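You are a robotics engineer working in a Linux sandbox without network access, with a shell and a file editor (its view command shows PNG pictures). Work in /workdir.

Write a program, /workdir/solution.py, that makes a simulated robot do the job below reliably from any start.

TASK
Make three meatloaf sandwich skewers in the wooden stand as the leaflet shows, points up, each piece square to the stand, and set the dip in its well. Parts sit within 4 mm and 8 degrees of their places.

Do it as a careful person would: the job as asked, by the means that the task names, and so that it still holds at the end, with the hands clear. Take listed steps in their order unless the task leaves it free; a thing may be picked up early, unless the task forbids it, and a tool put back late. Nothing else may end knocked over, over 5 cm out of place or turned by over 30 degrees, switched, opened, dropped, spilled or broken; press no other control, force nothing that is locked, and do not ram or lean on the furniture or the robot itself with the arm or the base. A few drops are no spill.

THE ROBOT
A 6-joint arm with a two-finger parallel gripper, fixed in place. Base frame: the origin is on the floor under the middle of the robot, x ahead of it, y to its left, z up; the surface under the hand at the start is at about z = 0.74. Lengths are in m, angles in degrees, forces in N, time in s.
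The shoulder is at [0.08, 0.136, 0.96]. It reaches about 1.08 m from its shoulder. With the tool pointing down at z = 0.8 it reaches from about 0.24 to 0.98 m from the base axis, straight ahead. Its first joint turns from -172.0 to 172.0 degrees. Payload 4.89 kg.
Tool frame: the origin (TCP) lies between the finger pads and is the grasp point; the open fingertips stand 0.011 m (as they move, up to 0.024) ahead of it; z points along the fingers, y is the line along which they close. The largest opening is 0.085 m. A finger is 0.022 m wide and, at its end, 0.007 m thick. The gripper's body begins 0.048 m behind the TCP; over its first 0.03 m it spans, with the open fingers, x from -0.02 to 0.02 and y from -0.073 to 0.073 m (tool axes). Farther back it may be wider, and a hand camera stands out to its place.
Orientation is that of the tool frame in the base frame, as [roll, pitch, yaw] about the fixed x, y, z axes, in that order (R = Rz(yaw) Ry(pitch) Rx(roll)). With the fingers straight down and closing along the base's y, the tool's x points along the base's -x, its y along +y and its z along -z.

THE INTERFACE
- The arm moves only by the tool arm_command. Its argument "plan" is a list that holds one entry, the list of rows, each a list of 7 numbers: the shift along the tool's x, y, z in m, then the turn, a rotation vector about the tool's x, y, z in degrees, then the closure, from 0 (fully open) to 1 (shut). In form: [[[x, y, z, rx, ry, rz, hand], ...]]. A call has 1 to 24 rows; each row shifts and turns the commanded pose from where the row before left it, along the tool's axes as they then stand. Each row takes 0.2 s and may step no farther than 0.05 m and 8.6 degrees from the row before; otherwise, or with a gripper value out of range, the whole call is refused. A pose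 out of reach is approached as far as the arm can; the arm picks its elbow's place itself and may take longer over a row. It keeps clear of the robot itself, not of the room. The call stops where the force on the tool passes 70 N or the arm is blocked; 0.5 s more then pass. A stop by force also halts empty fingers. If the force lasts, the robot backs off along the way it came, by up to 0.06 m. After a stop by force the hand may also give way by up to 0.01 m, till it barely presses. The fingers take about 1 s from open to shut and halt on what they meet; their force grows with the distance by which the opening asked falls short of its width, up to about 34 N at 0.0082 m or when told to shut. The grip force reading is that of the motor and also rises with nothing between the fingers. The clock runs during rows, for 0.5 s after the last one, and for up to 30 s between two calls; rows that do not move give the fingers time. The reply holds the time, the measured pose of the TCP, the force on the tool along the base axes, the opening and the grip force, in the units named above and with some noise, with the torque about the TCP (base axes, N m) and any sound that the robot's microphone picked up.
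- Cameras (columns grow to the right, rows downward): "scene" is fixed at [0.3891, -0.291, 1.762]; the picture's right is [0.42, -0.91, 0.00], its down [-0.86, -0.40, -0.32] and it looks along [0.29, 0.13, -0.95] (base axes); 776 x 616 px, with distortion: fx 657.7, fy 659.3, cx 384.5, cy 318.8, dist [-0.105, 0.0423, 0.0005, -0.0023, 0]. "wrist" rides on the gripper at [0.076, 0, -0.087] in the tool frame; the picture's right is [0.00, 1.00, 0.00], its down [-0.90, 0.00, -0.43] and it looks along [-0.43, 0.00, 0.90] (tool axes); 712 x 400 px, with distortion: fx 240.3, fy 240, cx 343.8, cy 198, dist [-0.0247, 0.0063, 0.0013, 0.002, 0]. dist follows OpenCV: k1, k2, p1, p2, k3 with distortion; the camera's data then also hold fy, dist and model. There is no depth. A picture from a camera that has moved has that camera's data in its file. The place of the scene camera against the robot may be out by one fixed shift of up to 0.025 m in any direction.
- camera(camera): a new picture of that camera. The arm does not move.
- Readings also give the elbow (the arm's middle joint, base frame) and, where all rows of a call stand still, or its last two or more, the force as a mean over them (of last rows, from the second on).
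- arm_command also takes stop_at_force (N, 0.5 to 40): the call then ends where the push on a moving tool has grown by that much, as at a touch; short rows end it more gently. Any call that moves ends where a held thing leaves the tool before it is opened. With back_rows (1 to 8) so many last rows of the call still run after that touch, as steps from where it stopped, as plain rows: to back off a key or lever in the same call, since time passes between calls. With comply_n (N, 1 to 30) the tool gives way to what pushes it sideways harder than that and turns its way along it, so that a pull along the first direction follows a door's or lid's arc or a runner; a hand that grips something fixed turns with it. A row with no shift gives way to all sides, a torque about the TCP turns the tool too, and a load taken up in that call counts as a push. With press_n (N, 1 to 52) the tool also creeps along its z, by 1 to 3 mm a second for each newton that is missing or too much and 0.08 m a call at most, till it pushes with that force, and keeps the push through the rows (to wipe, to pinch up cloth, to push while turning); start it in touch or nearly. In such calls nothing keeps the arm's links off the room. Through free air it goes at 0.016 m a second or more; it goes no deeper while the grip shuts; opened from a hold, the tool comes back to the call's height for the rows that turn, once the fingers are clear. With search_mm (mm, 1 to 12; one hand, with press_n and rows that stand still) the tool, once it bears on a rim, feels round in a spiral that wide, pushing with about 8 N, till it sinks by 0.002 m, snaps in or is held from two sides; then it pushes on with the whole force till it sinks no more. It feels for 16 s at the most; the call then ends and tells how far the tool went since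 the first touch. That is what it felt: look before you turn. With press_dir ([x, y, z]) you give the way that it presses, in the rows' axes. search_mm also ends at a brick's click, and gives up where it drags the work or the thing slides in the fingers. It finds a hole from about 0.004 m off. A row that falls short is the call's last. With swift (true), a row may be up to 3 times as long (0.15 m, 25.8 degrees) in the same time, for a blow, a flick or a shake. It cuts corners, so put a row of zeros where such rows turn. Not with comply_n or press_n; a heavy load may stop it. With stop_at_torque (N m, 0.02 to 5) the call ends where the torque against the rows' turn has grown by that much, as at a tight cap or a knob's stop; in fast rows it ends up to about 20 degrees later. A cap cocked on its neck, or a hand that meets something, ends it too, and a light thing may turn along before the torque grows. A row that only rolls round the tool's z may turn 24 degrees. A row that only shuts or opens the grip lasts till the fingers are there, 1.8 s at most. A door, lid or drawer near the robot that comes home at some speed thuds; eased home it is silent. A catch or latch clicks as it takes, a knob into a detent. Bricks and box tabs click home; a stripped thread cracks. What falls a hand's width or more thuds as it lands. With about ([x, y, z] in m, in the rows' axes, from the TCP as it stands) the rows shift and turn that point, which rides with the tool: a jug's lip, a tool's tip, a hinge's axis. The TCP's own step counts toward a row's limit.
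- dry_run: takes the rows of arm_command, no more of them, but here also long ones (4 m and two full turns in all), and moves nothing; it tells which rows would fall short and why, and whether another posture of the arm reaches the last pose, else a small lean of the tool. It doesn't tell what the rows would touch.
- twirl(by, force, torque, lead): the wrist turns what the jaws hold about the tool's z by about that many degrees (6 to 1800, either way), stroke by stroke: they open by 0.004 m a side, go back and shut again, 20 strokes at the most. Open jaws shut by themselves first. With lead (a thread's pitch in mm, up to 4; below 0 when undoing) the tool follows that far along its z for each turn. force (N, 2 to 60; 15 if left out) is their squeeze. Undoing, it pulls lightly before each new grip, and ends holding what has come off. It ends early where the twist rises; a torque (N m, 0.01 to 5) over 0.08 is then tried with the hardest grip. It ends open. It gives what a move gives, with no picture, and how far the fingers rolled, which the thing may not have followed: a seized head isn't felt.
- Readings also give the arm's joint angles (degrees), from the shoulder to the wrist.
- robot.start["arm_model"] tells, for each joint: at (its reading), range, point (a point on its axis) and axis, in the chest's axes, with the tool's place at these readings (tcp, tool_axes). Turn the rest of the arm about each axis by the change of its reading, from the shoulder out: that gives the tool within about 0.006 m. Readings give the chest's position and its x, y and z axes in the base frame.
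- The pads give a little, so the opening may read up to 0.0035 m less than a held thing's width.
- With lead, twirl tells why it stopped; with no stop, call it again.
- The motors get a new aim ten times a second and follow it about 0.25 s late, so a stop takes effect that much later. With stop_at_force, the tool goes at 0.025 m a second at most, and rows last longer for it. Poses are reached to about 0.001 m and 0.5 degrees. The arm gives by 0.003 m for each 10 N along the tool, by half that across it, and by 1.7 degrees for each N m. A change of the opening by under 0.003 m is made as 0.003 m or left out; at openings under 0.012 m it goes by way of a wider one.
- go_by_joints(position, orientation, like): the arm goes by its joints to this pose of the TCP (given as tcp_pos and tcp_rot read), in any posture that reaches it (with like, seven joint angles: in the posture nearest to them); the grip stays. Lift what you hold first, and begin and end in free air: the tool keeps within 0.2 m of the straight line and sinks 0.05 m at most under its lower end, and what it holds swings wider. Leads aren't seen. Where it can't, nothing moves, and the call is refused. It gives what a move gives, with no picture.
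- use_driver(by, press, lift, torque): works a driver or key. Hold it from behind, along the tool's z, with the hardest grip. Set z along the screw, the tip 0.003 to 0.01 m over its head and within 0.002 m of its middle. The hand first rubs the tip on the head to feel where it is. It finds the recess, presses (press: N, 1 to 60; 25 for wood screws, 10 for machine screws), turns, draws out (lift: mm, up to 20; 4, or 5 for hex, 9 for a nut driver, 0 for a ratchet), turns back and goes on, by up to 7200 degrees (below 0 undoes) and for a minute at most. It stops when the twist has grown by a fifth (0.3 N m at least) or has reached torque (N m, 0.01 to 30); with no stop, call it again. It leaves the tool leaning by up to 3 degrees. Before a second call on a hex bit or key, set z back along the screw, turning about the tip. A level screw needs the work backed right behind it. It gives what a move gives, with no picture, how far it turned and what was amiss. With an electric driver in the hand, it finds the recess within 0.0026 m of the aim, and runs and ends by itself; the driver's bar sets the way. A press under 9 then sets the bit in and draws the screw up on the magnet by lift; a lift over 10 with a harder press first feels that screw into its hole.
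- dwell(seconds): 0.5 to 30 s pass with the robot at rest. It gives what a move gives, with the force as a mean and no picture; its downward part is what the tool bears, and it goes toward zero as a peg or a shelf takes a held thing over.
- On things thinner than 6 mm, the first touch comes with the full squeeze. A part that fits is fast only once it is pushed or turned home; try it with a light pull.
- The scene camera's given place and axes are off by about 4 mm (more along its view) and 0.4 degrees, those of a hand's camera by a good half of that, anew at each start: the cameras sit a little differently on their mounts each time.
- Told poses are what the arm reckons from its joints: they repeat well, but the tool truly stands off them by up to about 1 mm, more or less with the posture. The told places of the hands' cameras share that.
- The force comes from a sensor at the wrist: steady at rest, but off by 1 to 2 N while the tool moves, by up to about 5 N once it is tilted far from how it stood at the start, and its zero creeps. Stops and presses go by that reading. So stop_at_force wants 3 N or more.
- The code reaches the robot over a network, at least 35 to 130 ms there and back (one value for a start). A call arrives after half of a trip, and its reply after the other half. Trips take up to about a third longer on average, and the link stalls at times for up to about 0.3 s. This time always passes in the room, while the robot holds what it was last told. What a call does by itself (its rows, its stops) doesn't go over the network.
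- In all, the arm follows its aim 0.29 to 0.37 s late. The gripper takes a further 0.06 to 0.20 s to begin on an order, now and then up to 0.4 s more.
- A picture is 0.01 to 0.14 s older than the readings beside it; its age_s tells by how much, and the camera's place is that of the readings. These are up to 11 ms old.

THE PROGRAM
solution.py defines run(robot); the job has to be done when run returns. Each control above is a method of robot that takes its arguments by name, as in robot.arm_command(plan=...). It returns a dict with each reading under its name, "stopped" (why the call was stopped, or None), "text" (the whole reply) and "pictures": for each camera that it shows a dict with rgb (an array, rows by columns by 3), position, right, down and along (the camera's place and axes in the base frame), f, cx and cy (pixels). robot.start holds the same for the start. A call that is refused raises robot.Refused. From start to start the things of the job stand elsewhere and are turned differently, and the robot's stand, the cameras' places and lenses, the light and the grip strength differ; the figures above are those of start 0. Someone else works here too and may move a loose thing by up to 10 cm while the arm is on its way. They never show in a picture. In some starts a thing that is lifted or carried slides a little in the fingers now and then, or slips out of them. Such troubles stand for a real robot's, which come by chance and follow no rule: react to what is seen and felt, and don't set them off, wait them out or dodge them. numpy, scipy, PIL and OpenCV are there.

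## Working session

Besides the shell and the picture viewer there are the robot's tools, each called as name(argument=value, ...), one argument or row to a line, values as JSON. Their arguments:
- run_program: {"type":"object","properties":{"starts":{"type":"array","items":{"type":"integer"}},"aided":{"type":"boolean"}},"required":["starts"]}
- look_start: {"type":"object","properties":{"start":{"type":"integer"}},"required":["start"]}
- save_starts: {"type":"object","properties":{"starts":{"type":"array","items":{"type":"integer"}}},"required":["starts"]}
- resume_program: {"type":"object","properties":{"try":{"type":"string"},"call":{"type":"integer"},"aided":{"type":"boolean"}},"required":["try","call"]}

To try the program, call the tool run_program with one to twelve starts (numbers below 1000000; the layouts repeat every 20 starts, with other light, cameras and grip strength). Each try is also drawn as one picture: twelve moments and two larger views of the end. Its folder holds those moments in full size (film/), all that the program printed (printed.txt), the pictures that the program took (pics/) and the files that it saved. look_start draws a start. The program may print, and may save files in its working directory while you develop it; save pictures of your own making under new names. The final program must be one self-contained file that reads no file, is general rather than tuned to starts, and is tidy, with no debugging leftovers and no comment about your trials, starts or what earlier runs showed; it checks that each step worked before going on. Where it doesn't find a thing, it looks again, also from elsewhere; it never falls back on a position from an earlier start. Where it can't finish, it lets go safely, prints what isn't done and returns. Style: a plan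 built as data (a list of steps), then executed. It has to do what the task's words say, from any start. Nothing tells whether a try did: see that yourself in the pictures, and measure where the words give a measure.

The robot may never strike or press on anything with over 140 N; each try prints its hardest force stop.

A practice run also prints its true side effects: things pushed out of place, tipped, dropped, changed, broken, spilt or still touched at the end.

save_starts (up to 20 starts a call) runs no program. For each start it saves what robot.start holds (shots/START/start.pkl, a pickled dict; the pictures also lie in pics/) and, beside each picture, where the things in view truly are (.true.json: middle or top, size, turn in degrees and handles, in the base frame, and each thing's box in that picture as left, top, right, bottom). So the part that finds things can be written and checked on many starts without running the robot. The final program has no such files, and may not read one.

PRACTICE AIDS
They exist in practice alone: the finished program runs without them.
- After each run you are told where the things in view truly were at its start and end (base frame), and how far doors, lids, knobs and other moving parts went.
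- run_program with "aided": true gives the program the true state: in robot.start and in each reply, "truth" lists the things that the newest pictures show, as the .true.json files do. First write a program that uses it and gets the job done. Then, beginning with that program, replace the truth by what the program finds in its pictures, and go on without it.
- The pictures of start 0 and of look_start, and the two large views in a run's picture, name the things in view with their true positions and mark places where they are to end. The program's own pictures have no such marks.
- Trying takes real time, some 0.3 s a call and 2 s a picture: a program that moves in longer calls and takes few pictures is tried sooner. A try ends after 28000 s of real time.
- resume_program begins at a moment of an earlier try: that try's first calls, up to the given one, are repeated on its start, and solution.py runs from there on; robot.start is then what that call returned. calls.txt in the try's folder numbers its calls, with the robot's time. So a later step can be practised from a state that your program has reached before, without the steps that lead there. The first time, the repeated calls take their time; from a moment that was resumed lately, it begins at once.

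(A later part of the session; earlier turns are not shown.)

```bash
cd /workdir && cat src/f_job.py
```

```text
# --------------------------------------------------------------------------- the work

LOOKOUTS = ((0.54, -0.12, 1.12), (0.54, 0.20, 1.12), (0.50, -0.42, 1.12), (0.36, -0.10, 1.15), (0.68, -0.10, 1.12))
LOOK_HEIGHT = 0.130                 # of the TCP over the stand: a held piece clears the skewers
SURVEY_HEIGHT = 0.280
SURVEYS = (                         # TCP places from the middle of the stand; later sets fill the gaps
    [(-0.06, y) for y in (0.33, 0.11, -0.11, -0.33)] + [(0.10, y) for y in (-0.33, -0.11, 0.11, 0.33)],
    [(0.02, y) for y in (0.44, 0.22, 0.0, -0.22, -0.44)] + [(-0.16, y) for y in (-0.44, -0.22, 0.0, 0.22, 0.44)],
    [(0.18, y) for y in (0.55, 0.36, 0.18, 0.0, -0.18, -0.36, -0.55)] + [(-0.10, y) for y in (-0.55, 0.55)])
CALIBRATION_POSES = (               # x, y, z from the middle hole; yaw, pitch
    (0.00, 0.00, 0.125, 0, 0), (0.01, 0.00, 0.075, 0, 0), (0.00, 0.00, 0.125, 0, -25), (0.04, 0.00, 0.125, 0, 25),
    (0.01, 0.06, 0.125, 45, 0), (0.02, 0.06, 0.125, 90, 0), (0.01, -0.06, 0.125, -45, 0), (0.02, -0.06, 0.125, -90, 0))
ROUND_SKEWER = ((-0.06, -0.085), (-0.065, 0.0), (-0.06, 0.085))    # camera places from what is looked at
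BESIDE = ((-0.07, -0.09), (-0.07, 0.09))
FURTHER = ((-0.02, -0.11), (-0.12, 0.0), (-0.02, 0.11))
ALL_ROUND = ((-0.02, -0.11), (0.07, -0.03), (-0.01, 0.0), (-0.11, 0.03), (-0.02, 0.11))
STRAY_SEARCH = ((0.05, 0.03), (-0.10, 0.03), (0.02, 0.24), (0.02, -0.20))
ROUND_STRAY = ((0.035, -0.05), (-0.035, -0.05), (-0.035, 0.05), (0.035, 0.05))     # along it and across it
LANE = 0.095                        # from the middle of the stand, where things are carried along it
TOUCH = 3.5
CREEP = 0.0012                      # row length where a touch would dent something
SKEWER_GRIP = 0.032                 # below its point
SKEWER_OPENING = 0.018
RACK_SLOTS = (1, 0, -1)
PROBES = sorted(((0.0011 * along, 0.001 * across) for along in range(-4, 5) for across in (0, -1, 1)),
                key=lambda probe: np.hypot(probe[0], 1.8 * probe[1]))    # along the pads and across them
GRASP_PITCHES = (0, *(sign * pitch for pitch in (12, 20, 28, 36, 44, 52, 65, 90) for sign in (-1, 1)))
SQUARE_ENOUGH = 6.0


@dataclass
class Grasp:
    position: np.ndarray
    axes: np.ndarray
    opening: float
    merit: float
    back: np.ndarray        # the way from there to where the fingers are well clear of the thing


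def is_handy(thing):
    """Whether the arm reaches a thing in a way by which it can be put in its place, without reaching over it."""
    pitches = (-45, 45) if thing.kind is SKEWER else (0,)
    turns = [thing.axes @ pointing_down(spin, pitch) for spin in (0, 180) for pitch in pitches]
    return any(axes[2, 2] < -0.6 and axes[0, 2] > -0.1 and in_reach(thing.middle + UP * 0.05, axes) for axes in turns)


class Cell:
    """What is known of the table, and the actions that the plan is made of."""

    def __init__(self, robot):
        self.hand = Hand(robot, self.obstacles)
        self.stand = self.board = self.rack = self.clutter = self.cast = None
        self.things = []                                # the loose ones
        self.unfound = 0                                # how many the last full search did not find
        self.twist = 0                                  # turn of the jaws on round things, new for each try
        self.racked = RACK_SLOTS                        # slots of the rack that hold a skewer
        self.shafts = {}                                # skewers in the stand, by place
        self.stacks = [[] for _ in STAND_HOLES]         # the pieces on each, as last seen

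    # ---- room to move

    def stack_top(self, place):
        return stand_holes(self.stand)[place] + UP * sum(piece.kind.height for piece in self.stacks[place])

    @property
    def stacked(self):
        return [piece for stack in self.stacks for piece in stack]

    @property
    def point_z(self):
        return self.stand.top[2] - STAND_HOLE_DEPTH + SKEWER.height

    def obstacles(self):
        rod = np.array([0.012, 0.012, SKEWER.height])
        points = [self.rack.point(y=slot * RACK_PITCH, z=SKEWER.height - RACK_SIZE[2]) for slot in self.racked]
        points += [at_height(self.stack_top(place), self.point_z) for place in self.shafts]
        rods = [Block(point, np.eye(3), rod, True) for point in points]
        return [self.stand, self.rack, *self.things, *self.stacked, *rods]

    def room(self, points, position, axes, blocks):
        """The least gap between the blocks and points that ride with the tool, or the wrist."""
        points = position + points @ axes.T
        joints, _ = wrist_joints(position, axes)
        gaps = [self.clutter.distance(points).min() + 0.002, self.clutter.distance(joints).min() - WRIST_RADIUS]
        for block in blocks:
            reach = np.linalg.norm(block.size) / 2
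            if flat_distance(block.middle, position) < reach + 0.25:
                near = points[points[:, 2] < block.top[2] + reach * np.sin(np.radians(block.tilt)) + 0.02]
                gaps += [block.distance(near).min(initial=1.0), block.distance(joints).min() - WRIST_RADIUS]
        return min(gaps)

    def ground_gap(self, points, position, axes):
        points = position + points @ axes.T
        return min(self.board.distance(points).min(), points[:, 2].min() - self.clutter.table_z)

    def cross(self, position, axes):
        """Go to a pose, or to over it, clear of everything and low for as long as possible, so that nothing has far to fall.

        Gives how far the load has slid on the way.
        """
        hand = self.hand
        points, blocks = hand.outline(), self.obstacles()
        tallest = max([0.006, *(thing.kind.height for thing in self.things), *(kind.width for kind in self.missing())])
        poses = route((hand.position, hand.axes), (at_height(position, hand.position[2]), axes), 0.012)
        hangs = -min((points @ tool_axes[2]).min() for _, tool_axes in poses)
        level = max(hand.position[2], self.board.top[2] + tallest + 0.006 + hangs)
        levels = []
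        for spot, tool_axes in poses:
            while level < self.point_z + 0.14 and self.room(points, at_height(spot, level), tool_axes, blocks) < 0.01:
                level += 0.01
            levels.append(level)
        legs = [(position, axes, max(level, position[2]))]
        last_low = max(0, levels.count(levels[0]) - 3)
        climbs_late = legs[0][2] > levels[0] + 0.02 and flat_distance(poses[last_low][0], hand.position) > 0.04
        if hand.load is not None and climbs_late:
            legs.insert(0, (*poses[last_low], levels[0]))
        slid = 0.0
        for spot, tool_axes, level in legs:
            if level + slid > hand.position[2] + 0.002:
                hand.shift(UP * (level + slid - hand.position[2]), step=0.045)
            slid += hand.carry(drawn_in(at_height(spot, level + slid), tool_axes), tool_axes)
        return slid

    def travel(self, position, axes):
        position = position + UP * self.cross(position, axes)
        if np.linalg.norm(position - self.hand.position) > 0.001:
            self.hand.carry(position, axes)

    def come_alongside(self, point, axes):
        """Bring the load beside a point of the stand, without carrying it over the work that is done."""
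        hand = self.hand
        x, y, _ = self.stand.local(hand.to_base(hand.load).top)
        lane, goal = np.copysign(LANE, x), self.stand.local(point)[1]
        corner = np.clip(y, -STAND_SIZE[1] / 2 - 0.03, STAND_SIZE[1] / 2 + 0.03)
        for along in (corner, goal) if abs(x) < LANE - 0.01 and abs(corner - goal) > 0.04 else (goal,):
            position, tool_axes = hand.pose_for(self.stand.point(lane, along), axes)
            self.cross(at_height(position, hand.position[2]), tool_axes)

    # ---- looking

    def view_from(self, spot, target):
        """A picture of a target with the camera as near to a spot as there is room for and the hand not in the way."""
        points, blocks = self.hand.outline(), self.obstacles()
        best = None
        for yaw in self.stand.yaw + np.arange(-120, 121, 30):
            axes = pointing_down(yaw)
            for rise in np.arange(0.0, 0.16, 0.02):
                position = drawn_in(spot + UP * rise - axes @ CAMERA, axes)
                if self.room(points, position, axes, blocks) > 0.012:
                    break
            if in_reach(position, axes):
                camera = position + axes @ CAMERA
                sight = axes.T @ (target - camera)
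                ahead = np.degrees(np.arctan2(-sight[0], sight[2]))
                cost = np.linalg.norm(camera - spot) + 0.01 * max(0, ahead - 24, -4 - ahead) + 0.0004 * abs(yaw)
                if best is None or cost < best[0]:
                    best = cost, position, axes
        if best is None:
            raise Trouble("a place to look from is out of reach")
        self.travel(*best[1:])
        return self.hand.look_past_load()

    def views_of(self, target, offsets, height=LOOK_HEIGHT):
        """Pictures of a target from camera places given as offsets in the stand's axes."""
        height += self.stand.top[2] - CAMERA[2]
        spots = [at_height(target + self.stand.axes[:, :2] @ offset, height) for offset in offsets]
        if flat_distance(spots[-1], self.hand.position) < flat_distance(spots[0], self.hand.position):
            spots.reverse()
        return [self.view_from(spot, target) for spot in spots]

    def take_stock(self, views, covered=lambda point: True):
        """Replace what is known of the loose things, where the views cover them, by what they show."""
        def wanted(point):
            core = point - UP * 0.005 + circle(0.018, 12)
            return (covered(point) and self.board.beside(point) < BOARD_MARGIN
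                    and all(flat_distance(point, self.stack_top(place)) > 0.008 for place in self.shafts)
                    and all(block.distance(core).min() > -0.002 for block in (self.stand, *self.stacked)))

        self.things = [thing for thing in self.things if not covered(thing.top)]
        self.things += find_foods(views, self.board, self.stand, self.cast, wanted, self.missing())
        foods = [thing for thing in self.things if thing.kind is not DIP]
        pot = find_pot(views, self.board, foods + self.stacked)
        if pot is not None and covered(pot.top):
            self.things = foods + [pot]

    def inspect(self, thing):
        """Look closely at a thing and at what lies round it, from more sides if it does not show at once."""
        def covered(point):
            showing = [view for view in views if view.sees(point + circle(0.016, 8)).all()
                       and flat_distance(view.position, point) < 1.05 * (view.position[2] - point[2])]
            return len(showing) > 1

        views = []
        facing = 0.15 * self.stand.axes[:, :2].T @ thing.axes[:, 2]
        for offsets in (BESIDE, FURTHER):
            views += self.views_of(thing.top, offsets + facing)
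            self.take_stock(views, covered)
            found = [other for other in self.things
                     if other.kind is thing.kind and flat_distance(other.top, thing.top) < 0.11]
            if found and thing not in found and np.linalg.norm(views[0].position - views[-1].position) > 0.1:
                break
        return [other for other in found if other is not thing]

    def survey_views(self, places):
        hand, axes = self.hand, pointing_down(self.stand.yaw)
        height = self.stand.top[2] + SURVEY_HEIGHT
        hand.move(drawn_in(at_height(hand.position, height), hand.axes))
        views = []
        for x, y in places:
            hand.move(drawn_in(self.stand.point(x, y, SURVEY_HEIGHT), axes), axes)
            views.append(hand.look_past_load())
        return views

    def missing(self):
        """The kinds of the parts that are not accounted for."""
        known = [thing.kind for thing in (*self.things, *self.stacked, self.hand.load) if thing is not None]
        return [kind for kind in (*FOODS, DIP) for _ in range(kind.count - known.count(kind))]

    def look_everywhere(self, views=()):
        """Go over the table, from ever more places, until every part is accounted for."""
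        views = list(views)
        for places in SURVEYS[1 if views else 0:]:
            views += self.survey_views(places)
            self.take_stock(views)
            dbg('look_everywhere', len(self.things), [kind.name for kind in self.missing()])
            self.unfound = len(self.missing())
            if not self.unfound:
                return

    def without_the_known(self, views):
        for view, block in product(views, self.obstacles()):
            if block is not self.stand and block is not self.rack:
                view.cover(block.surface())
        return views

    def search_upended(self, kind):
        """Look for a piece that shows no hole because it stands on its edge; None if there is none."""
        bases = [self.board, self.stand, *(stack[-1] for stack in self.stacks if stack)]
        views = self.without_the_known(self.survey_views(SURVEYS[0]))
        backdrop = Backdrop(views, self.stand)
        best, piece = 0.36, None
        for place in upright_places(views, backdrop, bases)[:4]:
            if best < 0.44:
                views = self.without_the_known(self.views_of(place, ALL_ROUND))
                fit, support = fit_upended(views, backdrop, kind, place, bases)
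                dbg('upended', self.stand.local(fit.middle) * 1000, round(fit.tilt), round(support, 2))
                if support > best:
                    best, piece = support, fit
        return piece

    def is_stand_moved(self, stand):
        return np.linalg.norm(stand_holes(stand) - stand_holes(self.stand), axis=1).max() > 0.0015

    def shows_stand(self, views):
        """Whether views show the stand in its known place."""
        stand = fit_stand(views, self.stand, 0.002)
        return stand is not None and not self.is_stand_moved(stand)

    def refind_stand(self):
        """Find the stand anew; if it has been moved, so have the pieces on it."""
        rough = find_stand(*self.survey_views([(0.0, 0.0)]))
        if rough is not None:
            yaw = self.stand.yaw + wrap(rough.yaw - self.stand.yaw, 180)
            rough = Block(at_height(rough.top, self.stand.top[2]), turn("z", yaw), STAND_SIZE)
            stand = fit_stand(self.views_of(rough.top, FURTHER), rough, 0.009)
            if stand is not None and self.is_stand_moved(stand):
                dbg('stand moved', self.stand.local(stand.top) * 1000, stand.yaw - self.stand.yaw)
                for piece in self.stacked:
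                    piece.top = stand.point(*self.stand.local(piece.top))
                    piece.axes = stand.axes @ self.stand.axes.T @ piece.axes
                self.stand = stand

    def views_on_stand(self, spot, offsets):
        """Pictures of a spot given in the stand's axes, after making sure of where the stand is."""
< truncated lines 275-499 >
...T + 0.02), pointing_down(rough.yaw))
                stand = orient_stand(hand.look(), rough)
                if stand is not None:
                    break
                hand.move(at_height(hand.position, lookout[2]))
        else:
            raise Trouble("the stand is not to be seen")
        views = []
        for x, y, z, yaw, pitch in CALIBRATION_POSES:
            pose = stand_holes(stand)[1] + rough.axes @ [x, y, z], pointing_down(rough.yaw + yaw, pitch)
            if in_reach(*pose):
                hand.move(*pose)
                views.append(hand.look())
        result = calibrate(views, stand)
        if result is None:
            raise Trouble("the holes of the stand do not show clearly")
        hand.mount, self.stand = result
        dbg('stand', self.stand.top, self.stand.yaw, hand.mount[:3] * 1000, np.degrees(hand.mount[3:]))

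    def stand_is_known(self):
        return self.stand is not None

    # ---- step: map the board

    def map_board(self):
        views = []
        for places in SURVEYS:
            views += self.survey_views(places)
            self.board = find_board(views, self.stand)
            self.rack = self.board and find_rack(views, self.stand, self.board)
            if self.rack is not None:
                break
        else:
            raise Trouble("the board with the rack of skewers is not to be seen")
        self.cast = colour_cast(views, self.board)
        self.take_stock(views)
        dbg('stock', len(self.things), [kind.name for kind in self.missing()], self.cast, self.stand.local(self.rack.top))
        if self.missing():
            self.look_everywhere(views)
        self.clutter = Clutter(views, self.board, self.things)

    def board_is_mapped(self):
        return self.clutter is not None

    # ---- step: stand a skewer in the stand

    def take_skewer(self):
        """Take the next skewer from the rack, or from wherever it has got to."""
        slot, *self.racked = RACK_SLOTS[len(self.shafts):]
        pivot = self.rack.point(y=slot * RACK_PITCH, z=-RACK_SIZE[2] / 2)
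        views = self.views_of(pivot + UP * 0.05, ROUND_SKEWER)
        if not self.shows_stand(views):
            self.refind_stand()
        shoulder = self.board.top[2] + SKEWER.height - SKEWER_POINT
        shaft = fit_shaft(views, pivot, self.rack.top[2] + 0.006, shoulder, 0.004)
        if shaft is None or not self.take_from_rack(shaft):
            self.take_stray(self.search_stray())

    def take_from_rack(self, shaft):
        """Draw a skewer out of the rack; tells whether the fingers got hold of it."""
        hand, axes = self.hand, pointing_down(self.rack.yaw)
        slope = axes[:2, 0] * (shaft.slope @ axes[:2, 0])      # the jaws take out the rest of the lean
        point = Shaft(shaft.pivot, slope).at(self.board.top[2] + SKEWER.height)
        skewer = Block.of(SKEWER, point, tipped((-slope[1], slope[0])))
        grip = skewer.point(z=-SKEWER_GRIP)
        hand.set_opening(SKEWER_OPENING)
        self.travel(grip + UP * (SKEWER_GRIP + 0.04), axes)
        if not (hand.move(grip, step=0.005, force=TOUCH) and hand.close_on(SKEWER)):
            self.leave(SKEWER_OPENING)
            return False
        hand.hold(skewer)
        hand.shift(UP * (RACK_SIZE[2] + 0.02), step=0.008)
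        return True

    def views_past_blocks(self, *arguments):
        views = self.views_of(*arguments)
        for view in views:
            view.screens = self.stand, self.rack
        return views

    def search_stray(self):
        """Look for a skewer that is neither in its slot nor in its hole, and then at it from close by."""
        places = [thing.middle for thing in self.things if thing.kind is SKEWER]
        self.things = [thing for thing in self.things if thing.kind is not SKEWER]
        self.hand.set_opening(FULL_OPENING)
        for place in places + [self.stand.point(x, y) for x, y in STRAY_SEARCH]:
            place, blocks = at_height(place, self.stand.top[2]), [self.board, *self.obstacles()]
            skewer = find_stray(self.views_past_blocks(place, BESIDE + FURTHER), place, blocks, self.clutter)
            if skewer is not None and skewer.axes[2, 2] < UPRIGHT:
                skewer = self.inspect_stray(skewer)
            if skewer is not None:
                self.things.append(skewer)
                return skewer
        raise Trouble("the skewer is not to be seen")

    def inspect_stray(self, guess):
        """A lying skewer as seen from close by; None if it does not show there."""
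        offsets = [self.stand.axes[:, :2].T @ guess.axes @ [0.0, across, along] for along, across in ROUND_STRAY]
        self.things.append(guess)
        views = self.views_past_blocks(guess.middle, offsets, guess.middle[2] - self.stand.top[2] + 0.045)
        self.things.remove(guess)
        skewer, support = fit_stray(views, shaft_line(guess))
        dbg('stray', guess.middle, '->', skewer.middle, skewer.axes[:, 2], skewer.tilt, support)
        axis = np.linspace(*shaft_line(skewer), 12)
        gap = min(self.ground_gap(axis, np.zeros(3), np.eye(3)), self.stand.distance(axis).min())
        skewer.top = skewer.top + UP * max(0.0, SKEWER.width / 2 - gap)        # its shadow makes it seem lower
        return skewer if support > 0.25 else None

    def stray_grasp(self, skewer):
        """A grasp by which a skewer can be stood up, or else one by which it can be laid elsewhere; or None."""
        blocks = [self.board, *(block for block in self.obstacles() if block is not skewer)]
        back = 0.06 * (skewer.axes[:, 2] if skewer.axes[2, 2] > UPRIGHT else UP)
        best = None
        for spin, pitch in product((0, 180), (0, 25, -25, 40, -40, 50, -50, 70, -70, 90, -90, 110, -110)):
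            axes = skewer.axes @ pointing_down(spin, pitch)
            past = np.cross(axes[:, 1], skewer.axes[:, 2])
            past *= np.copysign(1.0, past @ axes[:, 2])
            side = np.copysign(PAD_HALF_WIDTH, past @ axes[:, 0]) * (abs(pitch) != 90)
            corner = axes @ [side, 0.0, fingertip(SKEWER.width)]
            stands_up = abs(pitch) < SKEWER.slant
            holds = np.arange(0.02, 0.065 if stands_up else 0.095, 0.01)
            for below, depth, gap in product(holds, (0.008, 0.0025), (0.005, 0.0025)):
                merit = (0.02 * stands_up + 0.3 * depth + gap
                         - 0.03 * abs(below - 0.04) - 2e-5 * abs(pitch) - 4e-6 * abs(heading(axes)))
                position = skewer.point(z=-below) + depth * past - corner
                if (axes[2, 2] < -0.6 and (best is None or merit > best.merit)
                        and in_reach(position, axes) and in_reach(position + back, axes)):
                    points = hand_points(SKEWER.width + 2 * gap)
                    spread = [position + UP * 0.003 + aside * axes[:, 1] for aside in (-0.001, 0.001)]
                    if all(min(self.room(points, spot, axes, blocks), self.ground_gap(points, spot, axes)) > 0.001
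                           for spot in spread):
                        best = Grasp(position, axes, SKEWER.width + 2 * gap, merit, back)
        return best

    def take_stray(self, skewer):
        """Come down astride a skewer until the fingertips feel what it lies on, and lift it."""
        hand, grasp = self.hand, self.stray_grasp(skewer)
        if grasp is None:
            raise Trouble("the fingers cannot get at the skewer")
        dbg('take stray', grasp.position, heading(grasp.axes), np.degrees(np.arccos(min(1,-grasp.axes[:, 2] @ skewer.axes[:, 2]))), grasp.opening, grasp.merit)
        way = unit(grasp.back)
        hand.set_opening(grasp.opening)
        self.travel(grasp.position + grasp.back, grasp.axes)
        if not (hand.move(grasp.position + way * 0.008, step=0.005, force=TOUCH)
                and hand.move(grasp.position - way * 0.002, step=CREEP / 2, force=TOUCH)):
            hand.shift(way * 0.0007)
        dbg('down', (hand.measured()[0] - grasp.position) * 1000)
        if (hand.position - grasp.position) @ way > 0.005 or not hand.close_on(SKEWER):
            hand.set_opening(grasp.opening)
            hand.shift(grasp.back)
            raise Trouble("the fingers did not get hold of the skewer")
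        hand.hold(skewer)
        self.things.remove(skewer)
        hand.shift(way * 0.04, step=0.006)

    def plant_skewer(self, place):
        self.fetch(SKEWER)
        hole = stand_holes(self.stand)[place]
        self.bring_over(hole)
        seen = centre_dot(self.hand.look(), hole, STAND_HOLE, reach=0.003)
        dbg('hole', None if seen is None else (seen - hole) * 1000)
        if not self.sink(hole if seen is None else seen, STAND_HOLE_DEPTH):
            raise Trouble("the skewer did not go into its hole")
        self.leave(SKEWER_OPENING)

    def skewer_stands(self, place):
        """Look for the skewer in a hole of the stand and note how it leans."""
        for offsets in (ROUND_SKEWER, FURTHER):
            views = self.views_on_stand((0.0, STAND_HOLES[place], 0.055), offsets)
            pivot = self.stand.point(y=STAND_HOLES[place], z=-STAND_HOLE_DEPTH / 2)
            shaft = fit_shaft(views, pivot, self.stack_top(place)[2] + 0.005, self.point_z - SKEWER_POINT, 0.0012)
            if shaft is not None:
                self.shafts[place] = shaft
                return True
            if offsets is ROUND_SKEWER:
                self.refind_stand()
        return False

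    # ---- step: thread a piece

    def pierce(self, place, axes):
        """Bring the held piece over a skewer's point and down until the point is through."""
        hand, height = self.hand, self.hand.load.size[2]
        point = self.shafts[place].at(self.point_z)
        self.come_alongside(point, axes)
        self.travel(*hand.pose_for(point + UP * (height + 0.016), axes))
        hand.check_load()
        hand.move(*hand.pose_for(point + UP * (height + 0.003), axes), step=0.006)
        if not (hand.move(*hand.pose_for(point + UP * (height - 0.006), axes), step=CREEP, force=TOUCH)
                and hand.move(*hand.pose_for(point + UP * 0.001, axes), step=0.002, force=TOUCH)
                and hand.load_stays()):
            hand.shift(UP * (height + 0.015), step=0.004)
            raise Trouble("the piece did not go over the skewer's point")

    def thread(self, place, level, kind):
        hand = self.hand
        if len(self.stacks[place]) > level:
            return self.square_up(self.stacks[place][level])
        if not self.skewer_stands(place):
            raise Trouble("the skewer is not to be seen")
        self.fetch(kind)
        top = self.stack_top(place) + UP * kind.height
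        axes = self.roomiest(top + UP * 0.01, (90, -90))
        self.pierce(place, axes)
        position, _ = hand.pose_for(top + UP * 0.0008, axes)
        position[2] = max(position[2], self.point_z - PALM + 0.002)
        hand.load = None                                    # the skewer keeps it from here on
        self.stacks[place].append(Block.of(kind, top, axes))
        if hand.move(position + UP * 0.004, step=0.004, force=TOUCH):
            hand.move(position, step=CREEP, force=TOUCH)
        dbg('release', (hand.measured()[0] - position) * 1000, hand.reading['force'])
        hand.set_opening(kind.width + 0.008)
        hand.shift(UP * (self.point_z + 0.035 - hand.position[2]), step=0.02)

    def askew(self, piece):
        return 0.0 if piece.is_round else wrap(piece.yaw - self.stand.yaw, 90)

    def square_up(self, piece):
        """Turn a piece on its skewer until it is square to the stand."""
        hand, askew = self.hand, self.askew(piece)
        if abs(askew) < SQUARE_ENOUGH:
            return
        grasp = self.best_grasp(piece)
        if grasp is None:
            raise Trouble(f"the fingers cannot get at the {piece.kind.name} to turn it")
        hover = grasp.position + UP * (self.point_z + 0.01 - piece.top[2])
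        hand.set_opening(grasp.opening)
        self.travel(hover, grasp.axes)
        self.close_round(piece, grasp, hover)
        position, axes = hand.pose_for(piece.top + UP * 0.001, turn("z", heading(hand.axes) - askew))
        hand.load = None
        hand.move(position, axes, step=0.002, force=TOUCH)
        hand.set_opening(grasp.opening)
        hand.shift(hover - grasp.position)

    def is_accounted_for(self, kind):
        """Whether all things of a kind are known to be somewhere, if need be after a search."""
        if kind in self.missing():
            self.look_everywhere()
        return kind not in self.missing()

    def piece_is_on(self, place, level, kind):
        """Look for a piece at its level of a stack; tells whether it lies there, square to the stand."""
        stack = self.stacks[place]
        if len(stack) == level and self.is_accounted_for(kind):
            return False
        spot = 0.0, STAND_HOLES[place], sum(piece.size[2] for piece in (*stack[:level], kind))
        for offsets in (BESIDE, FURTHER):
            views = self.views_on_stand(spot, offsets)
            piece = fit_stacked(views, kind, self.stand.point(*spot), self.cast)
            if piece is not None:
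                stack[level:] = [piece]
                return abs(self.askew(piece)) < SQUARE_ENOUGH
        if len(stack) > level:
            piece = stack.pop()
            if not self.is_accounted_for(kind):
                stack.append(piece)
        return False

    # ---- step: set the dip in its well

    def set_dip(self):
        self.fetch(DIP)
        well = self.stand.point(y=STAND_WELL)
        self.bring_over(well, (90, -90))
        self.hand.check_load()
        if not self.sink(well, WELL_DEPTH):
            raise Trouble("the pot did not go into the well")
        self.leave(DIP.width + 0.010)

    def dip_is_in(self):
        spot = 0.0, STAND_WELL, DIP.height - WELL_DEPTH
        for offsets in (ROUND_SKEWER, FURTHER):
            views = self.views_on_stand(spot, offsets)
            pot, support = fit_pot(views, self.stand.point(*spot))
            dbg('pot', (pot.top - self.stand.point(*spot)) * 1000, pot.tilt, support)
            if support > 0.35 and np.linalg.norm(pot.top - self.stand.point(*spot)) < 0.004 and pot.tilt < 6:
                return True
            if offsets is ROUND_SKEWER:
                self.refind_stand()
        return False

    # ---- step: take the hand away

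    def withdraw(self):
        self.travel(self.stand.point(x=-0.10, z=SURVEY_HEIGHT), pointing_down(self.stand.yaw))

    def let_go(self):
        """Set down what is still held, just where it is, and raise the hand."""
        hand = self.hand
        if hand.load is not None:
            hand.shift(UP * (TABLE_Z - hand.position[2]), step=0.003, force=TOUCH)
            hand.release(hand.opening + 0.014)
        hand.move(drawn_in(at_height(hand.position, LOOKOUTS[0][2]), hand.axes))

    def hand_is_clear(self):
        return self.hand.load is None and self.hand.measured()[0][2] > self.point_z + 0.1
```

```bash
cd /workdir && sed -n 272,502p src/f_job.py
```

```text
    def views_on_stand(self, spot, offsets):
        """Pictures of a spot given in the stand's axes, after making sure of where the stand is."""
        stand = self.stand
        views = self.views_of(stand.point(*spot), offsets)
        if not self.shows_stand(views):
            self.refind_stand()
        return views if self.stand is stand else self.views_of(self.stand.point(*spot), offsets)

    # ---- taking and leaving things

    def grasp_at(self, thing, axes, pitch, shift, blocks):
        """The best grasp of a thing with these tool axes, shifted sideways from its middle; None if there is none."""
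        normal, width = thing.axes[:, 2], thing.kind.width
        corner = np.array([PAD_HALF_WIDTH * np.sign(normal @ axes[:, 0]) * -1, 0.0, fingertip(width)])
        anchor = corner * [min(1.0, abs(pitch) / 40), 0, 1]
        sunk = -normal @ (axes @ (corner - anchor)) if pitch else 0.0
        down_face = np.cross(axes[:, 1], normal)
        aside = (shift + np.copysign(0.007, down_face @ axes[:, 2]) * (abs(pitch) > 60)) * down_face
        back = normal * HOVER if thing.tilt < STEEP else -axes[:, 2] * 2 * HOVER
        if axes[2, 2] > (-0.7 if thing.tilt > STEEP or abs(pitch) > 60 else 0.0):
            return None
        full = min(0.014, 0.68 * thing.kind.height + 0.0005)
        for overlap in np.arange(full, 0.0045, -0.001):
            position = thing.top - normal * (overlap - sunk) + aside - axes @ anchor
            if not in_reach(position, axes) or not in_reach(position + back, axes):
                return None
            if min(self.ground_gap(hand_points(width + more), position, axes) for more in (0, 0.012)) > 0.0018:
                break
        else:
            return None
        best = None
        for gap in (0.006, 0.004, 0.0025):
            points = hand_points(width + 2 * gap)
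            room = min(self.room(points, position + share * back, axes, blocks) for share in (0, 0.5))
            merit = (min(gap, room) - 0.6 * (full - overlap)
                     - 0.0001 * abs(pitch) - 0.2 * abs(shift) - 4e-6 * abs(heading(axes)))
            if room > 0.0005 and (best is None or merit > best.merit):
                best = Grasp(position, axes, width + 2 * gap, merit, back)
            if room > gap:
                break
        return best

    def best_grasp(self, thing):
        """The grasp that leaves the fingers most room; square on and centred where that is possible."""
        blocks = [block for block in self.obstacles() if block is not thing]
        best = None
        for pitch in GRASP_PITCHES:
            for shift in (0.0,) if thing.is_round else (0.0, -0.004, 0.004, -0.008, 0.008):
                if best is None or best.merit < 0.005 - 0.0001 * abs(pitch) - 0.2 * abs(shift):
                    for spin in range(self.twist, 360, 36) if thing.is_round else range(0, 360, 90):
                        grasp = self.grasp_at(thing, thing.axes @ pointing_down(spin, pitch), pitch, shift, blocks)
                        if grasp is not None and (best is None or grasp.merit > best.merit):
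                            best = grasp
        return best

    def choose(self, kind):
        """The loose thing of this kind that is easiest to take, as seen from close by just now, and its grasp."""
        def easiest(things):
            pairs = [(thing, self.best_grasp(thing)) for thing in things if thing.kind is kind]
            return max(pairs, key=lambda pair: pair[1].merit if pair[1] else -1, default=(None, None))

        self.twist = (self.twist + 15) % 36
        if len(self.missing()) > self.unfound or all(thing.kind is not kind for thing in self.things):
            self.look_everywhere()
        upended = self.search_upended(kind) if kind in FOODS and kind in self.missing() else None
        if upended is not None:
            self.things.append(upended)
            grasp = self.best_grasp(upended)
            if grasp is not None:
                return upended, grasp
        thing, _ = easiest(self.things)
        if thing is None:
            raise Trouble(f"no {kind.name} is to be seen")
        thing, grasp = easiest(self.inspect(thing))
        if thing is None:
            raise Trouble(f"the {kind.name} is not where it was")
        if grasp is None:
            raise Trouble(f"the fingers cannot get at the {kind.name}")
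        return thing, grasp

    def close_round(self, thing, grasp, hover):
        """Come down on a thing from a hover and take hold of it."""
        hand, kind = self.hand, thing.kind
        if not (hand.move(grasp.position + grasp.back / 2, step=0.005, force=TOUCH)
                and hand.move(grasp.position, step=CREEP, force=TOUCH)):
            hand.move(hover, step=0.012)
            raise Trouble(f"a finger met something at the {kind.name}")
        if not hand.close_on(kind):
            hand.set_opening(grasp.opening)
            hand.move(hover, step=0.012)
            raise Trouble(f"the fingers did not close on the {kind.name}")
        hand.hold(thing)

    def take(self, thing, grasp):
        hand, kind = self.hand, thing.kind
        dbg('take', kind.name, thing.top, 'yaw %.1f tilt %.1f' % (thing.yaw, thing.tilt), 'heading %.1f' % heading(grasp.axes), 'lean %.1f' % np.degrees(np.arccos(min(1, -grasp.axes[:, 2] @ thing.axes[:, 2]))), 'open %.1f merit %.1f' % (grasp.opening * 1000, grasp.merit * 1000))
        hover = grasp.position + grasp.back
        hand.set_opening(grasp.opening)
        self.travel(hover, grasp.axes)
        if not (hand.is_hidden(thing) or lies_as_known(hand.look(), thing)):
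            raise Trouble(f"the {kind.name} is not where it was")
        self.close_round(thing, grasp, hover)
        if not hand.sees_load():
            hand.release(grasp.opening)
            hand.move(hover, step=0.012)
            raise Trouble(f"the {kind.name} is not between the fingers")
        self.things = [other for other in self.things if other is not thing]
        gripped_at = hand.load.top
        hand.move(hover, step=0.012)
        hand.check_load()
        if not hand.feels_load and (hand.load.top - gripped_at) @ [1, 0, 1] > 0.0008:
            self.put_back(thing, grasp)
            raise Trouble(f"the hold on the {kind.name} is too weak to carry it")

    def put_back(self, thing, grasp):
        """Let go of a thing that has just been lifted, with the fingertips close over the place where it lay."""
        hand, hover = self.hand, self.hand.position
        hand.load = None
        hand.move(grasp.position + unit(grasp.back) * 0.008, step=0.012)
        hand.set_opening(grasp.opening)
        self.things.append(thing)
        hand.move(hover, step=0.012)

    def lay_down(self):
        """Set the held thing on the nearest free part of the board, lying as flat as the hand allows."""
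        hand, blocks = self.hand, self.obstacles()
        kind, points = hand.load.kind, hand.outline()
        rest = np.copysign(90.0, hand.slant) if kind is SKEWER else 0.0
        tilt = turn("y", hand.slant + np.clip(rest - hand.slant, -45, 45))
        spots = plane_grid(self.board.top, (0.4, 0.4), 0.01).reshape(-1, 3)
        free = np.min([-self.board.beside(spots) + 0.015, *(block.beside(spots) for block in blocks)], axis=0)
        cost = np.linalg.norm(spots - hand.position, axis=1) + 15 * np.maximum(0, 0.06 - free)
        for spot in spots[np.argsort(cost)[:400]]:
            for yaw in sorted(range(-150, 151, 30), key=lambda yaw: abs(yaw - heading(hand.axes))):
                thing = Block.of(kind, np.zeros(3), turn("z", yaw) @ tilt)
                thing.top = spot - at_height(thing.middle, thing.surface()[:, 2].min())
                position, axes = hand.pose_for(thing.top, thing.axes)
                if (in_reach(position + UP * 0.08, axes) and is_handy(thing)
                        and self.room(points, position, axes, blocks) > 0.008):
                    return self.lay_as(thing)
        raise Trouble(f"there is no room to put the {kind.name} down")

    def lay_as(self, thing):
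        hand = self.hand
        dbg('lay_as', thing.kind.name, thing.middle, thing.yaw, thing.tilt)
        position, axes = hand.pose_for(thing.top, thing.axes)
        self.travel(position + UP * HOVER, axes)
        if hand.move(position + UP * 0.014, step=0.004, force=TOUCH):
            hand.move(position + UP * 0.0003, step=CREEP, force=TOUCH)
        hand.release(thing.kind.width + 0.010)
        self.things.append(thing)
        hand.shift(UP * 0.06)

    def fetch(self, kind):
        """Take a thing of this kind; one that can be reached only at too great a slant is first laid better."""
        for _ in range(3):
            if kind is SKEWER:
                self.take_skewer()
            else:
                self.take(*self.choose(kind))
            if abs(self.hand.slant) < kind.slant:
                return
            self.lay_down()
        raise Trouble(f"the {kind.name} cannot be taken straight enough")

    def roomiest(self, top, yaws):
        """Of the given turns for the held thing at a place, the one that leaves the hand most room."""
        blocks = [block for block in self.obstacles()
                  if block is not self.stand and flat_distance(block.top, top) > 0.01]

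        def merit(axes):
            pose = self.hand.pose_for(top, axes)
            room = self.room(hand_points(self.hand.opening + 0.012), *pose, blocks)
            reached = in_reach(*pose) and in_reach(pose[0] + UP * 0.08, pose[1])
            return min(room, 0.015) - 1e-5 * abs(heading(pose[1]) - heading(self.hand.axes)) - (not reached)

        return max((self.stand.axes @ turn("z", yaw) for yaw in yaws), key=merit)

    def bring_over(self, mouth, yaws=range(-180, 180, 15)):
        """Hold the load upright a little above a hole."""
        height = self.hand.load.size[2]
        axes = self.roomiest(mouth + UP * (height - 0.02), yaws)
        self.travel(*self.hand.pose_for(mouth + UP * (height + 0.018), axes))

    def sink(self, mouth, depth):
        """Lower the held thing into the hole under it; tells whether it went in.

        Where it lands on the rim it is lifted and set down a little aside, as rubbing would drag the stand.
        """
        hand = self.hand
        across = unit(at_height(hand.axes[:, 1], 0.0))

        def foot():
            held = hand.to_base(hand.load)
            return held.point(z=-held.size[2]) - mouth

        for along_pads, across_pads in PROBES:
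            aim = along_pads * np.cross(across, UP) + across_pads * across + UP * 0.003
            for _ in range(3):
                if np.linalg.norm(aim - foot()) > 0.0004 and not hand.shift(aim - foot(), step=0.004, force=TOUCH):
                    hand.load.top = hand.load.top - hand.axes.T @ UP * foot()[2]       # it hangs lower than was noted
                    hand.shift(UP * 0.003, step=0.004)
            start = foot() #DBG
            if hand.shift(-UP * (foot()[2] + 0.005), step=CREEP, force=TOUCH):
                hand.shift(-UP * (foot()[2] + depth - 0.0005), step=0.002, force=TOUCH)
            dbg('sunk', (along_pads, across_pads), start * 1000, foot() * 1000, hand.reading['force'])
            if foot()[2] < -0.35 * depth:
                return True
            hand.shift(UP * max(0.004, 0.003 - foot()[2]), step=0.004)
        hand.shift(UP * 0.015)
        return False

    def leave(self, opening):
        """Let go of a thing that stands in a hole and draw the hand off it."""
        self.hand.release(opening)
        self.hand.shift(UP * (SKEWER_GRIP + 0.04), step=0.015)

    # ---- step: find the stand and calibrate the camera on it

    def locate_stand(self):
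        hand = self.hand
        hand.move(at_height(hand.position, max(hand.position[2], LOOKOUTS[0][2] - 0.04)))
        for lookout in LOOKOUTS:
            hand.move(lookout, pointing_down(0))
            rough = find_stand(hand.look())
            if rough is not None:
                hand.move(rough.point(z=LOOK_HEIGHT + 0.02), pointing_down(rough.yaw))
                stand = orient_stand(hand.look(), rough)
                if stand is not None:
                    break
```

```bash
cd /workdir && cat src/a_head.py src/b_view.py src/g_plan.py
```

```text
"""Make three meatloaf sandwich skewers in the wooden stand and set the dip in its well.

The job is the list PLAN near the end of the file; run() works through it.  Every place
comes from the hand camera, whose mounting is first calibrated on the holes of the stand.
Lengths are in metres, forces in newtons and angles in degrees.
"""
from dataclasses import dataclass
from functools import lru_cache
from itertools import product
from typing import Callable

import cv2
import numpy as np
from scipy import ndimage, optimize
from scipy.spatial.transform import Rotation


# --------------------------------------------------------------------------- the parts

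@dataclass(frozen=True)
class Kind:
    """A sort of loose part."""
    name: str
    width: float
    height: float
    is_round: bool
    count: int
    grips: tuple            # openings for a hold that leaves no dent, the lightest first
    hues: tuple = ()        # of its face in glare and in shade, as log(red / green), log(blue / green)
    slant: float = 7.0      # largest slant in the fingers with which it can be put in its place

    @property
    def size(self):
        return np.array([self.width, self.width, self.height])


TOAST = Kind("toast", 0.046, 0.014, False, 6, (0.0433, 0.0423), ((0.11, -0.34), (0.38, -0.64)))
MEATLOAF = Kind("meatloaf", 0.045, 0.016, False, 3, (0.0423, 0.0415), ((0.20, -0.12), (0.42, -0.36)))
CHEESE = Kind("cheese", 0.047, 0.010, False, 1, (0.0449, 0.0441), ((0.18, -0.80), (0.26, -1.60)))
TOMATO = Kind("tomato", 0.046, 0.010, True, 1, (0.0441,), ((0.55, -0.12), (1.20, -0.54)))
CUCUMBER = Kind("cucumber", 0.044, 0.010, True, 1, (0.0420,), ((-0.07, -0.30), (-0.14, -0.55)))
DIP = Kind("dip", 0.0446, 0.038, True, 1, (0.0425,))
SKEWER = Kind("skewer", 0.0042, 0.105, True, 3, (0.0,), slant=52.0)
FOODS = (TOAST, MEATLOAF, CHEESE, TOMATO, CUCUMBER)

TABLE_Z = 0.74                      # first guess only; heights are measured from the stand
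BOARD_THICKNESS = 0.012
BOARD_HUE = np.array([-0.13, 0.06])
BOARD_MARGIN = 0.22                 # what lies farther from the board is not part of the job
FOOD_HOLE = 0.007
DIP_RIM = 0.0208                    # radius of the middle of the pot's rim
SKEWER_POINT = 0.008
SKEWER_LEAN = 0.045                 # largest slope that the play of a hole allows
STAND_SIZE = np.array([0.084, 0.300, 0.024])
STAND_HOLE = 0.005
STAND_HOLE_DEPTH = 0.020
STAND_HOLES = (0.112, 0.040, -0.032)    # along the stand from its middle, as on the leaflet
STAND_WELL = -0.108
WELL_DEPTH = 0.020
RACK_SIZE = np.array([0.024, 0.126, 0.020])
RACK_PITCH = 0.045

UP = np.array([0.0, 0.0, 1.0])


def dbg(*a): pass #DBG


class Trouble(Exception):
    """A step could not be done."""


# --------------------------------------------------------------------------- geometry

def turn(axis, degrees):
    return Rotation.from_euler(axis, degrees, degrees=True).as_matrix()


def tipped(lean):
    """The rotation by a horizontal rotation vector, in radians."""
    return Rotation.from_rotvec([lean[0], lean[1], 0.0]).as_matrix()


def pointing_down(yaw, pitch=0.0):
    """Tool axes with the fingers down; at yaw 0 the camera is on the robot's side."""
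    return turn("z", yaw) @ turn("y", 180.0 + pitch)


def wrap(degrees, period=360.0):
    return (degrees + period / 2) % period - period / 2


def unit(vector):
    return vector / np.linalg.norm(vector, axis=-1, keepdims=True)


def at_height(point, z):
    return np.array([point[0], point[1], z])


def flat_distance(a, b):
    return float(np.hypot(a[0] - b[0], a[1] - b[1]))


def circle(radius, count=24):
    angles = np.arange(count) * 2 * np.pi / count
    return radius * np.column_stack([np.cos(angles), np.sin(angles), np.zeros(count)])


def plane_grid(middle, half, step):
    """Points of a level rectangle; rows run along x and columns along y."""
    xs, ys = (np.arange(-round(h / step), round(h / step) + 1) * step for h in half)
    return np.stack(np.broadcast_arrays(xs[:, None], ys[None, :], 0.0), -1) + middle


@dataclass(eq=False)
class Block:
    """A box or an upright cylinder, placed by the middle of its top face."""
    top: np.ndarray
    axes: np.ndarray
    size: np.ndarray
    is_round: bool = False
    kind: Kind = None

    @classmethod
    def of(cls, kind, top, axes=None):
        return cls(np.array(top, float), np.eye(3) if axes is None else axes, kind.size, kind.is_round, kind)

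    @property
    def middle(self):
        return self.top - self.axes[:, 2] * self.size[2] / 2

    @property
    def yaw(self):
        return float(np.degrees(np.arctan2(self.axes[1, 0], self.axes[0, 0])))

    @property
    def tilt(self):
        return float(np.degrees(np.arccos(np.clip(self.axes[2, 2], -1, 1))))

    def point(self, x=0.0, y=0.0, z=0.0):
        return self.top + self.axes @ [x, y, z]

    def local(self, points):
        return (points - self.top) @ self.axes

    def surface(self, spacing=0.006):
        """Points on the block's sides."""
        ring = circle(1.0, 32)
        ring /= 1.0 if self.is_round else np.abs(ring).max(1, keepdims=True)
        depths = np.linspace(0, self.size[2], 2 + int(self.size[2] / spacing))
        return self.top + (ring * self.size / 2 - depths[:, None, None] * UP).reshape(-1, 3) @ self.axes.T

    def beside(self, points):
        """Signed distance of points from the block's outline, in the plane of its top."""
        local = self.local(points)[..., :2]
        if self.is_round:
            return np.linalg.norm(local, axis=-1) - self.size[0] / 2
        out = np.abs(local) - self.size[:2] / 2
        return np.linalg.norm(np.maximum(out, 0), axis=-1) + np.minimum(out.max(-1), 0)

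    def distance(self, points):
        """Signed distance of points from the block."""
        side = self.beside(points)
        over = np.abs(self.local(points)[..., 2] + self.size[2] / 2) - self.size[2] / 2
        return np.hypot(np.maximum(side, 0), np.maximum(over, 0)) + np.minimum(np.maximum(side, over), 0)


# --------------------------------------------------------------------------- pictures

class View:
    """A picture of the hand camera with its geometry and a correction of its mounting."""

    def __init__(self, picture, mount=np.zeros(6), hand=()):
        self.rgb = np.asarray(picture["rgb"], np.float32)
        told = np.column_stack([picture[name] for name in ("right", "down", "along")])
        self.told_axes = Rotation.from_matrix(told).as_matrix()
        self.told_position = np.array(picture["position"], float)
        self.focal = np.array([picture["f"], picture.get("fy", picture["f"])])
        self.principal = np.array([picture["cx"], picture["cy"]])
        self.dist = np.array(picture.get("dist", np.zeros(5)), float)
        self.remount(mount)
        self.clear = np.ones(self.rgb.shape[:2], np.float32)
        self.screens = ()           # level blocks that hide what lies lower behind them
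        for corners in hand:
            self.cover(corners)

    def remount(self, mount):
        self.position = self.told_position + self.told_axes @ mount[:3]
        self.axes = self.told_axes @ Rotation.from_rotvec(mount[3:]).as_matrix()

    def cover(self, corners):
        """Mark what a convex body hides."""
        hull = cv2.convexHull(np.round(self.pixels(corners)).astype(np.int32))
        cv2.fillConvexPoly(self.clear, hull, 0.0)
        cv2.polylines(self.clear, [hull], True, 0.0, 7)

    def pixels(self, points):
        local = (points - self.position) @ self.axes
        x, y = (np.clip(local[..., i] / np.maximum(local[..., 2], 1e-3), -2.5, 2.5) for i in (0, 1))
        k1, k2, p1, p2, k3 = self.dist
        r2 = x * x + y * y
        radial = 1 + r2 * (k1 + r2 * (k2 + r2 * k3))
        bent = np.stack([x * radial + 2 * p1 * x * y + p2 * (r2 + 2 * x * x),
                         y * radial + p1 * (r2 + 2 * y * y) + 2 * p2 * x * y], -1)
        return bent * self.focal + self.principal

    def slide(self, point, anchor, normal=UP):
        """Where the line of sight through a point meets the plane through an anchor."""
        sight = point - self.position
        return self.position + sight * ((anchor - self.position) @ normal / (sight @ normal))[..., None]

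    def _sample(self, image, points, border):
        pixels = self.pixels(points).astype(np.float32)
        table = pixels.reshape(len(pixels), -1, 2)
        values = cv2.remap(image, table, None, cv2.INTER_LINEAR, borderMode=border)
        return values.reshape(pixels.shape[:-1] + image.shape[2:])

    def colours(self, points):
        return self._sample(self.rgb, points, cv2.BORDER_REPLICATE)

    def sees(self, points):
        seen = self._sample(self.clear, points, cv2.BORDER_CONSTANT) > 0.99
        for block in self.screens:
            seen &= (points[..., 2] > block.top[2] - 0.002) | (block.beside(self.slide(points, block.top)) > 0.002)
        return seen


def hue_of(colours):
    logs = np.log(colours + 4.0)
    return np.stack([logs[..., 0] - logs[..., 1], logs[..., 2] - logs[..., 1]], -1)


def blueness(colours):
    """From 0 on wood and food to 1 on the board."""
    ratio = (colours[..., 2] + 4.0) / (colours[..., 0] + 4.0)
    return np.clip((ratio - 0.75) / 0.2, 0, 1)


def peaks(score, floor, reach):
    """Indices of the local maxima above a floor, the highest first."""
    found = np.argwhere((score == ndimage.maximum_filter(score, reach)) & (score > floor))
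    return [tuple(index) for index in sorted(found, key=lambda index: -score[tuple(index)])]


def ring_extreme(image, radius, pick, count=12):
    """For each cell, the least or greatest value on a ring of cells round it."""
    shifts = np.round(circle(radius, count)[:, :2]).astype(int)
    return pick([np.roll(image, shift, (0, 1)) for shift in shifts], axis=0)


def find_dots(view, grid, diameter, floor=0.22):
    """Dark dots of about the given diameter on a level grid of points."""
    step = grid[1, 0, 0] - grid[0, 0, 0]
    light = np.log(view.colours(grid).max(-1) + 8.0)
    light = ndimage.gaussian_filter(light, 0.2 * diameter / step)
    depth = ring_extreme(light, 1.2 * diameter / step, np.min) - light
    depth *= ndimage.minimum_filter(view.sees(grid), round(3 * diameter / step), mode="constant")
    return [grid[index] for index in peaks(depth, floor, round(2 * diameter / step))]


def climb(score, start, steps, rounds=12):
    """Raise a score, which takes a stack of parameter rows, by trying steps that shrink."""
    moves = np.stack(np.meshgrid(*[(0, -1, 1) if step else (0,) for step in steps]), -1).reshape(-1, len(start))
    best, steps = np.array(start, float), np.array(steps, float)
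    for _ in range(rounds):
        values = score(best + moves * steps)
        best = best + moves[values.argmax()] * steps
        if values.argmax() == 0:
            steps = steps / 2
    return best, float(values.max())


def centre_dot(view, point, diameter, axes=np.eye(3), reach=0.0025):
    """The exact middle of the dark dot within reach of a point, in the plane of the axes; None if there is none."""
    spokes = circle(1.0, 32) @ axes.T
    blur = max(0.12 * diameter, 0.9 * np.linalg.norm(point - view.position) / view.focal[0])

    def rises(shifts):
        middles = (point + shifts @ axes[:, :2].T)[:, None]
        inner, outer = (view.colours(middles + spokes * (diameter / 2 + k * blur)).max(-1) + 8.0 for k in (-1, 1))
        return (outer - inner) / (outer + inner)

    def score(shifts):
        rise = rises(shifts)
        return (rise / (np.abs(rise) + 0.4)).mean(1)

    shifts = plane_grid(np.zeros(3), (reach, reach), diameter / 14).reshape(-1, 3)[:, :2]
    shift, _ = climb(score, shifts[score(shifts).argmax()], (diameter / 28,) * 2, 6)
    middle = point + axes[:, :2] @ shift
    is_dot = np.percentile(rises(shift[None]), 20) > 0.06
    return middle if is_dot and view.sees(middle + spokes * 0.7 * diameter).all() else None


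def triangulate(sightings):
    """The point nearest to lines of sight, given as (view, point), and its largest miss."""
    across = [np.eye(3) - np.outer(*[unit(point - view.position)] * 2) for view, point in sightings]
    origins = [view.position for view, _ in sightings]
    point = np.linalg.solve(sum(across), sum(a @ o for a, o in zip(across, origins)))
    return point, max(np.linalg.norm(a @ (point - o)) for a, o in zip(across, origins))


# --------------------------------------------------------------------------- the plan

@dataclass
class Step:
    aim: str
    action: Callable
    check: Callable
    arguments: tuple = ()


LAYERS = ((TOAST,) * 3, (MEATLOAF,) * 3, (TOMATO, CHEESE, CUCUMBER), (TOAST,) * 3)     # from the end without the well
PLAN = [
    Step("find the stand", Cell.locate_stand, Cell.stand_is_known),
    Step("find the rack and the parts", Cell.map_board, Cell.board_is_mapped),
    *(Step(f"stand skewer {place + 1} in its hole", Cell.plant_skewer, Cell.skewer_stands, (place,))
      for place in range(3)),
    *(Step(f"thread {kind.name} on skewer {place + 1} as layer {level + 1}", Cell.thread, Cell.piece_is_on,
           (place, level, kind))
      for level, layer in enumerate(LAYERS) for place, kind in enumerate(layer)),
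    Step("set the dip in its well", Cell.set_dip, Cell.dip_is_in),
    Step("take the hand away", Cell.withdraw, Cell.hand_is_clear),
]
ATTEMPTS = 6


def attempt(aim, action, *arguments):
    """The action's result; if it meets trouble, say so and give None."""
    try:
        return action(*arguments)
    except (Trouble, ValueError, LookupError) as trouble:
        if not isinstance(trouble, Trouble): print(_tb.format_exc()) #DBG
        print(f"{aim}: {trouble}")


def carry_out(cell, step):
    """Try a step until its check passes."""
    for _ in range(ATTEMPTS):
        dbg('STEP', step.aim, cell.hand.reading['clock'])
        attempt(step.aim, step.action, cell, *step.arguments)
        for _ in range(ATTEMPTS):
            if cell.hand.load is not None:
                attempt("free the hand", cell.lay_down)
        if attempt(step.aim, step.check, cell, *step.arguments):
            return True
    return False


def run(robot):
    cell = Cell(robot)
    for index, step in enumerate(PLAN):
        if not carry_out(cell, step):
            attempt("let go", cell.let_go)
            print("Not done:", "; ".join(later.aim for later in PLAN[index:]))
            return
    print("The three skewers and the dip are in the stand.")
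```

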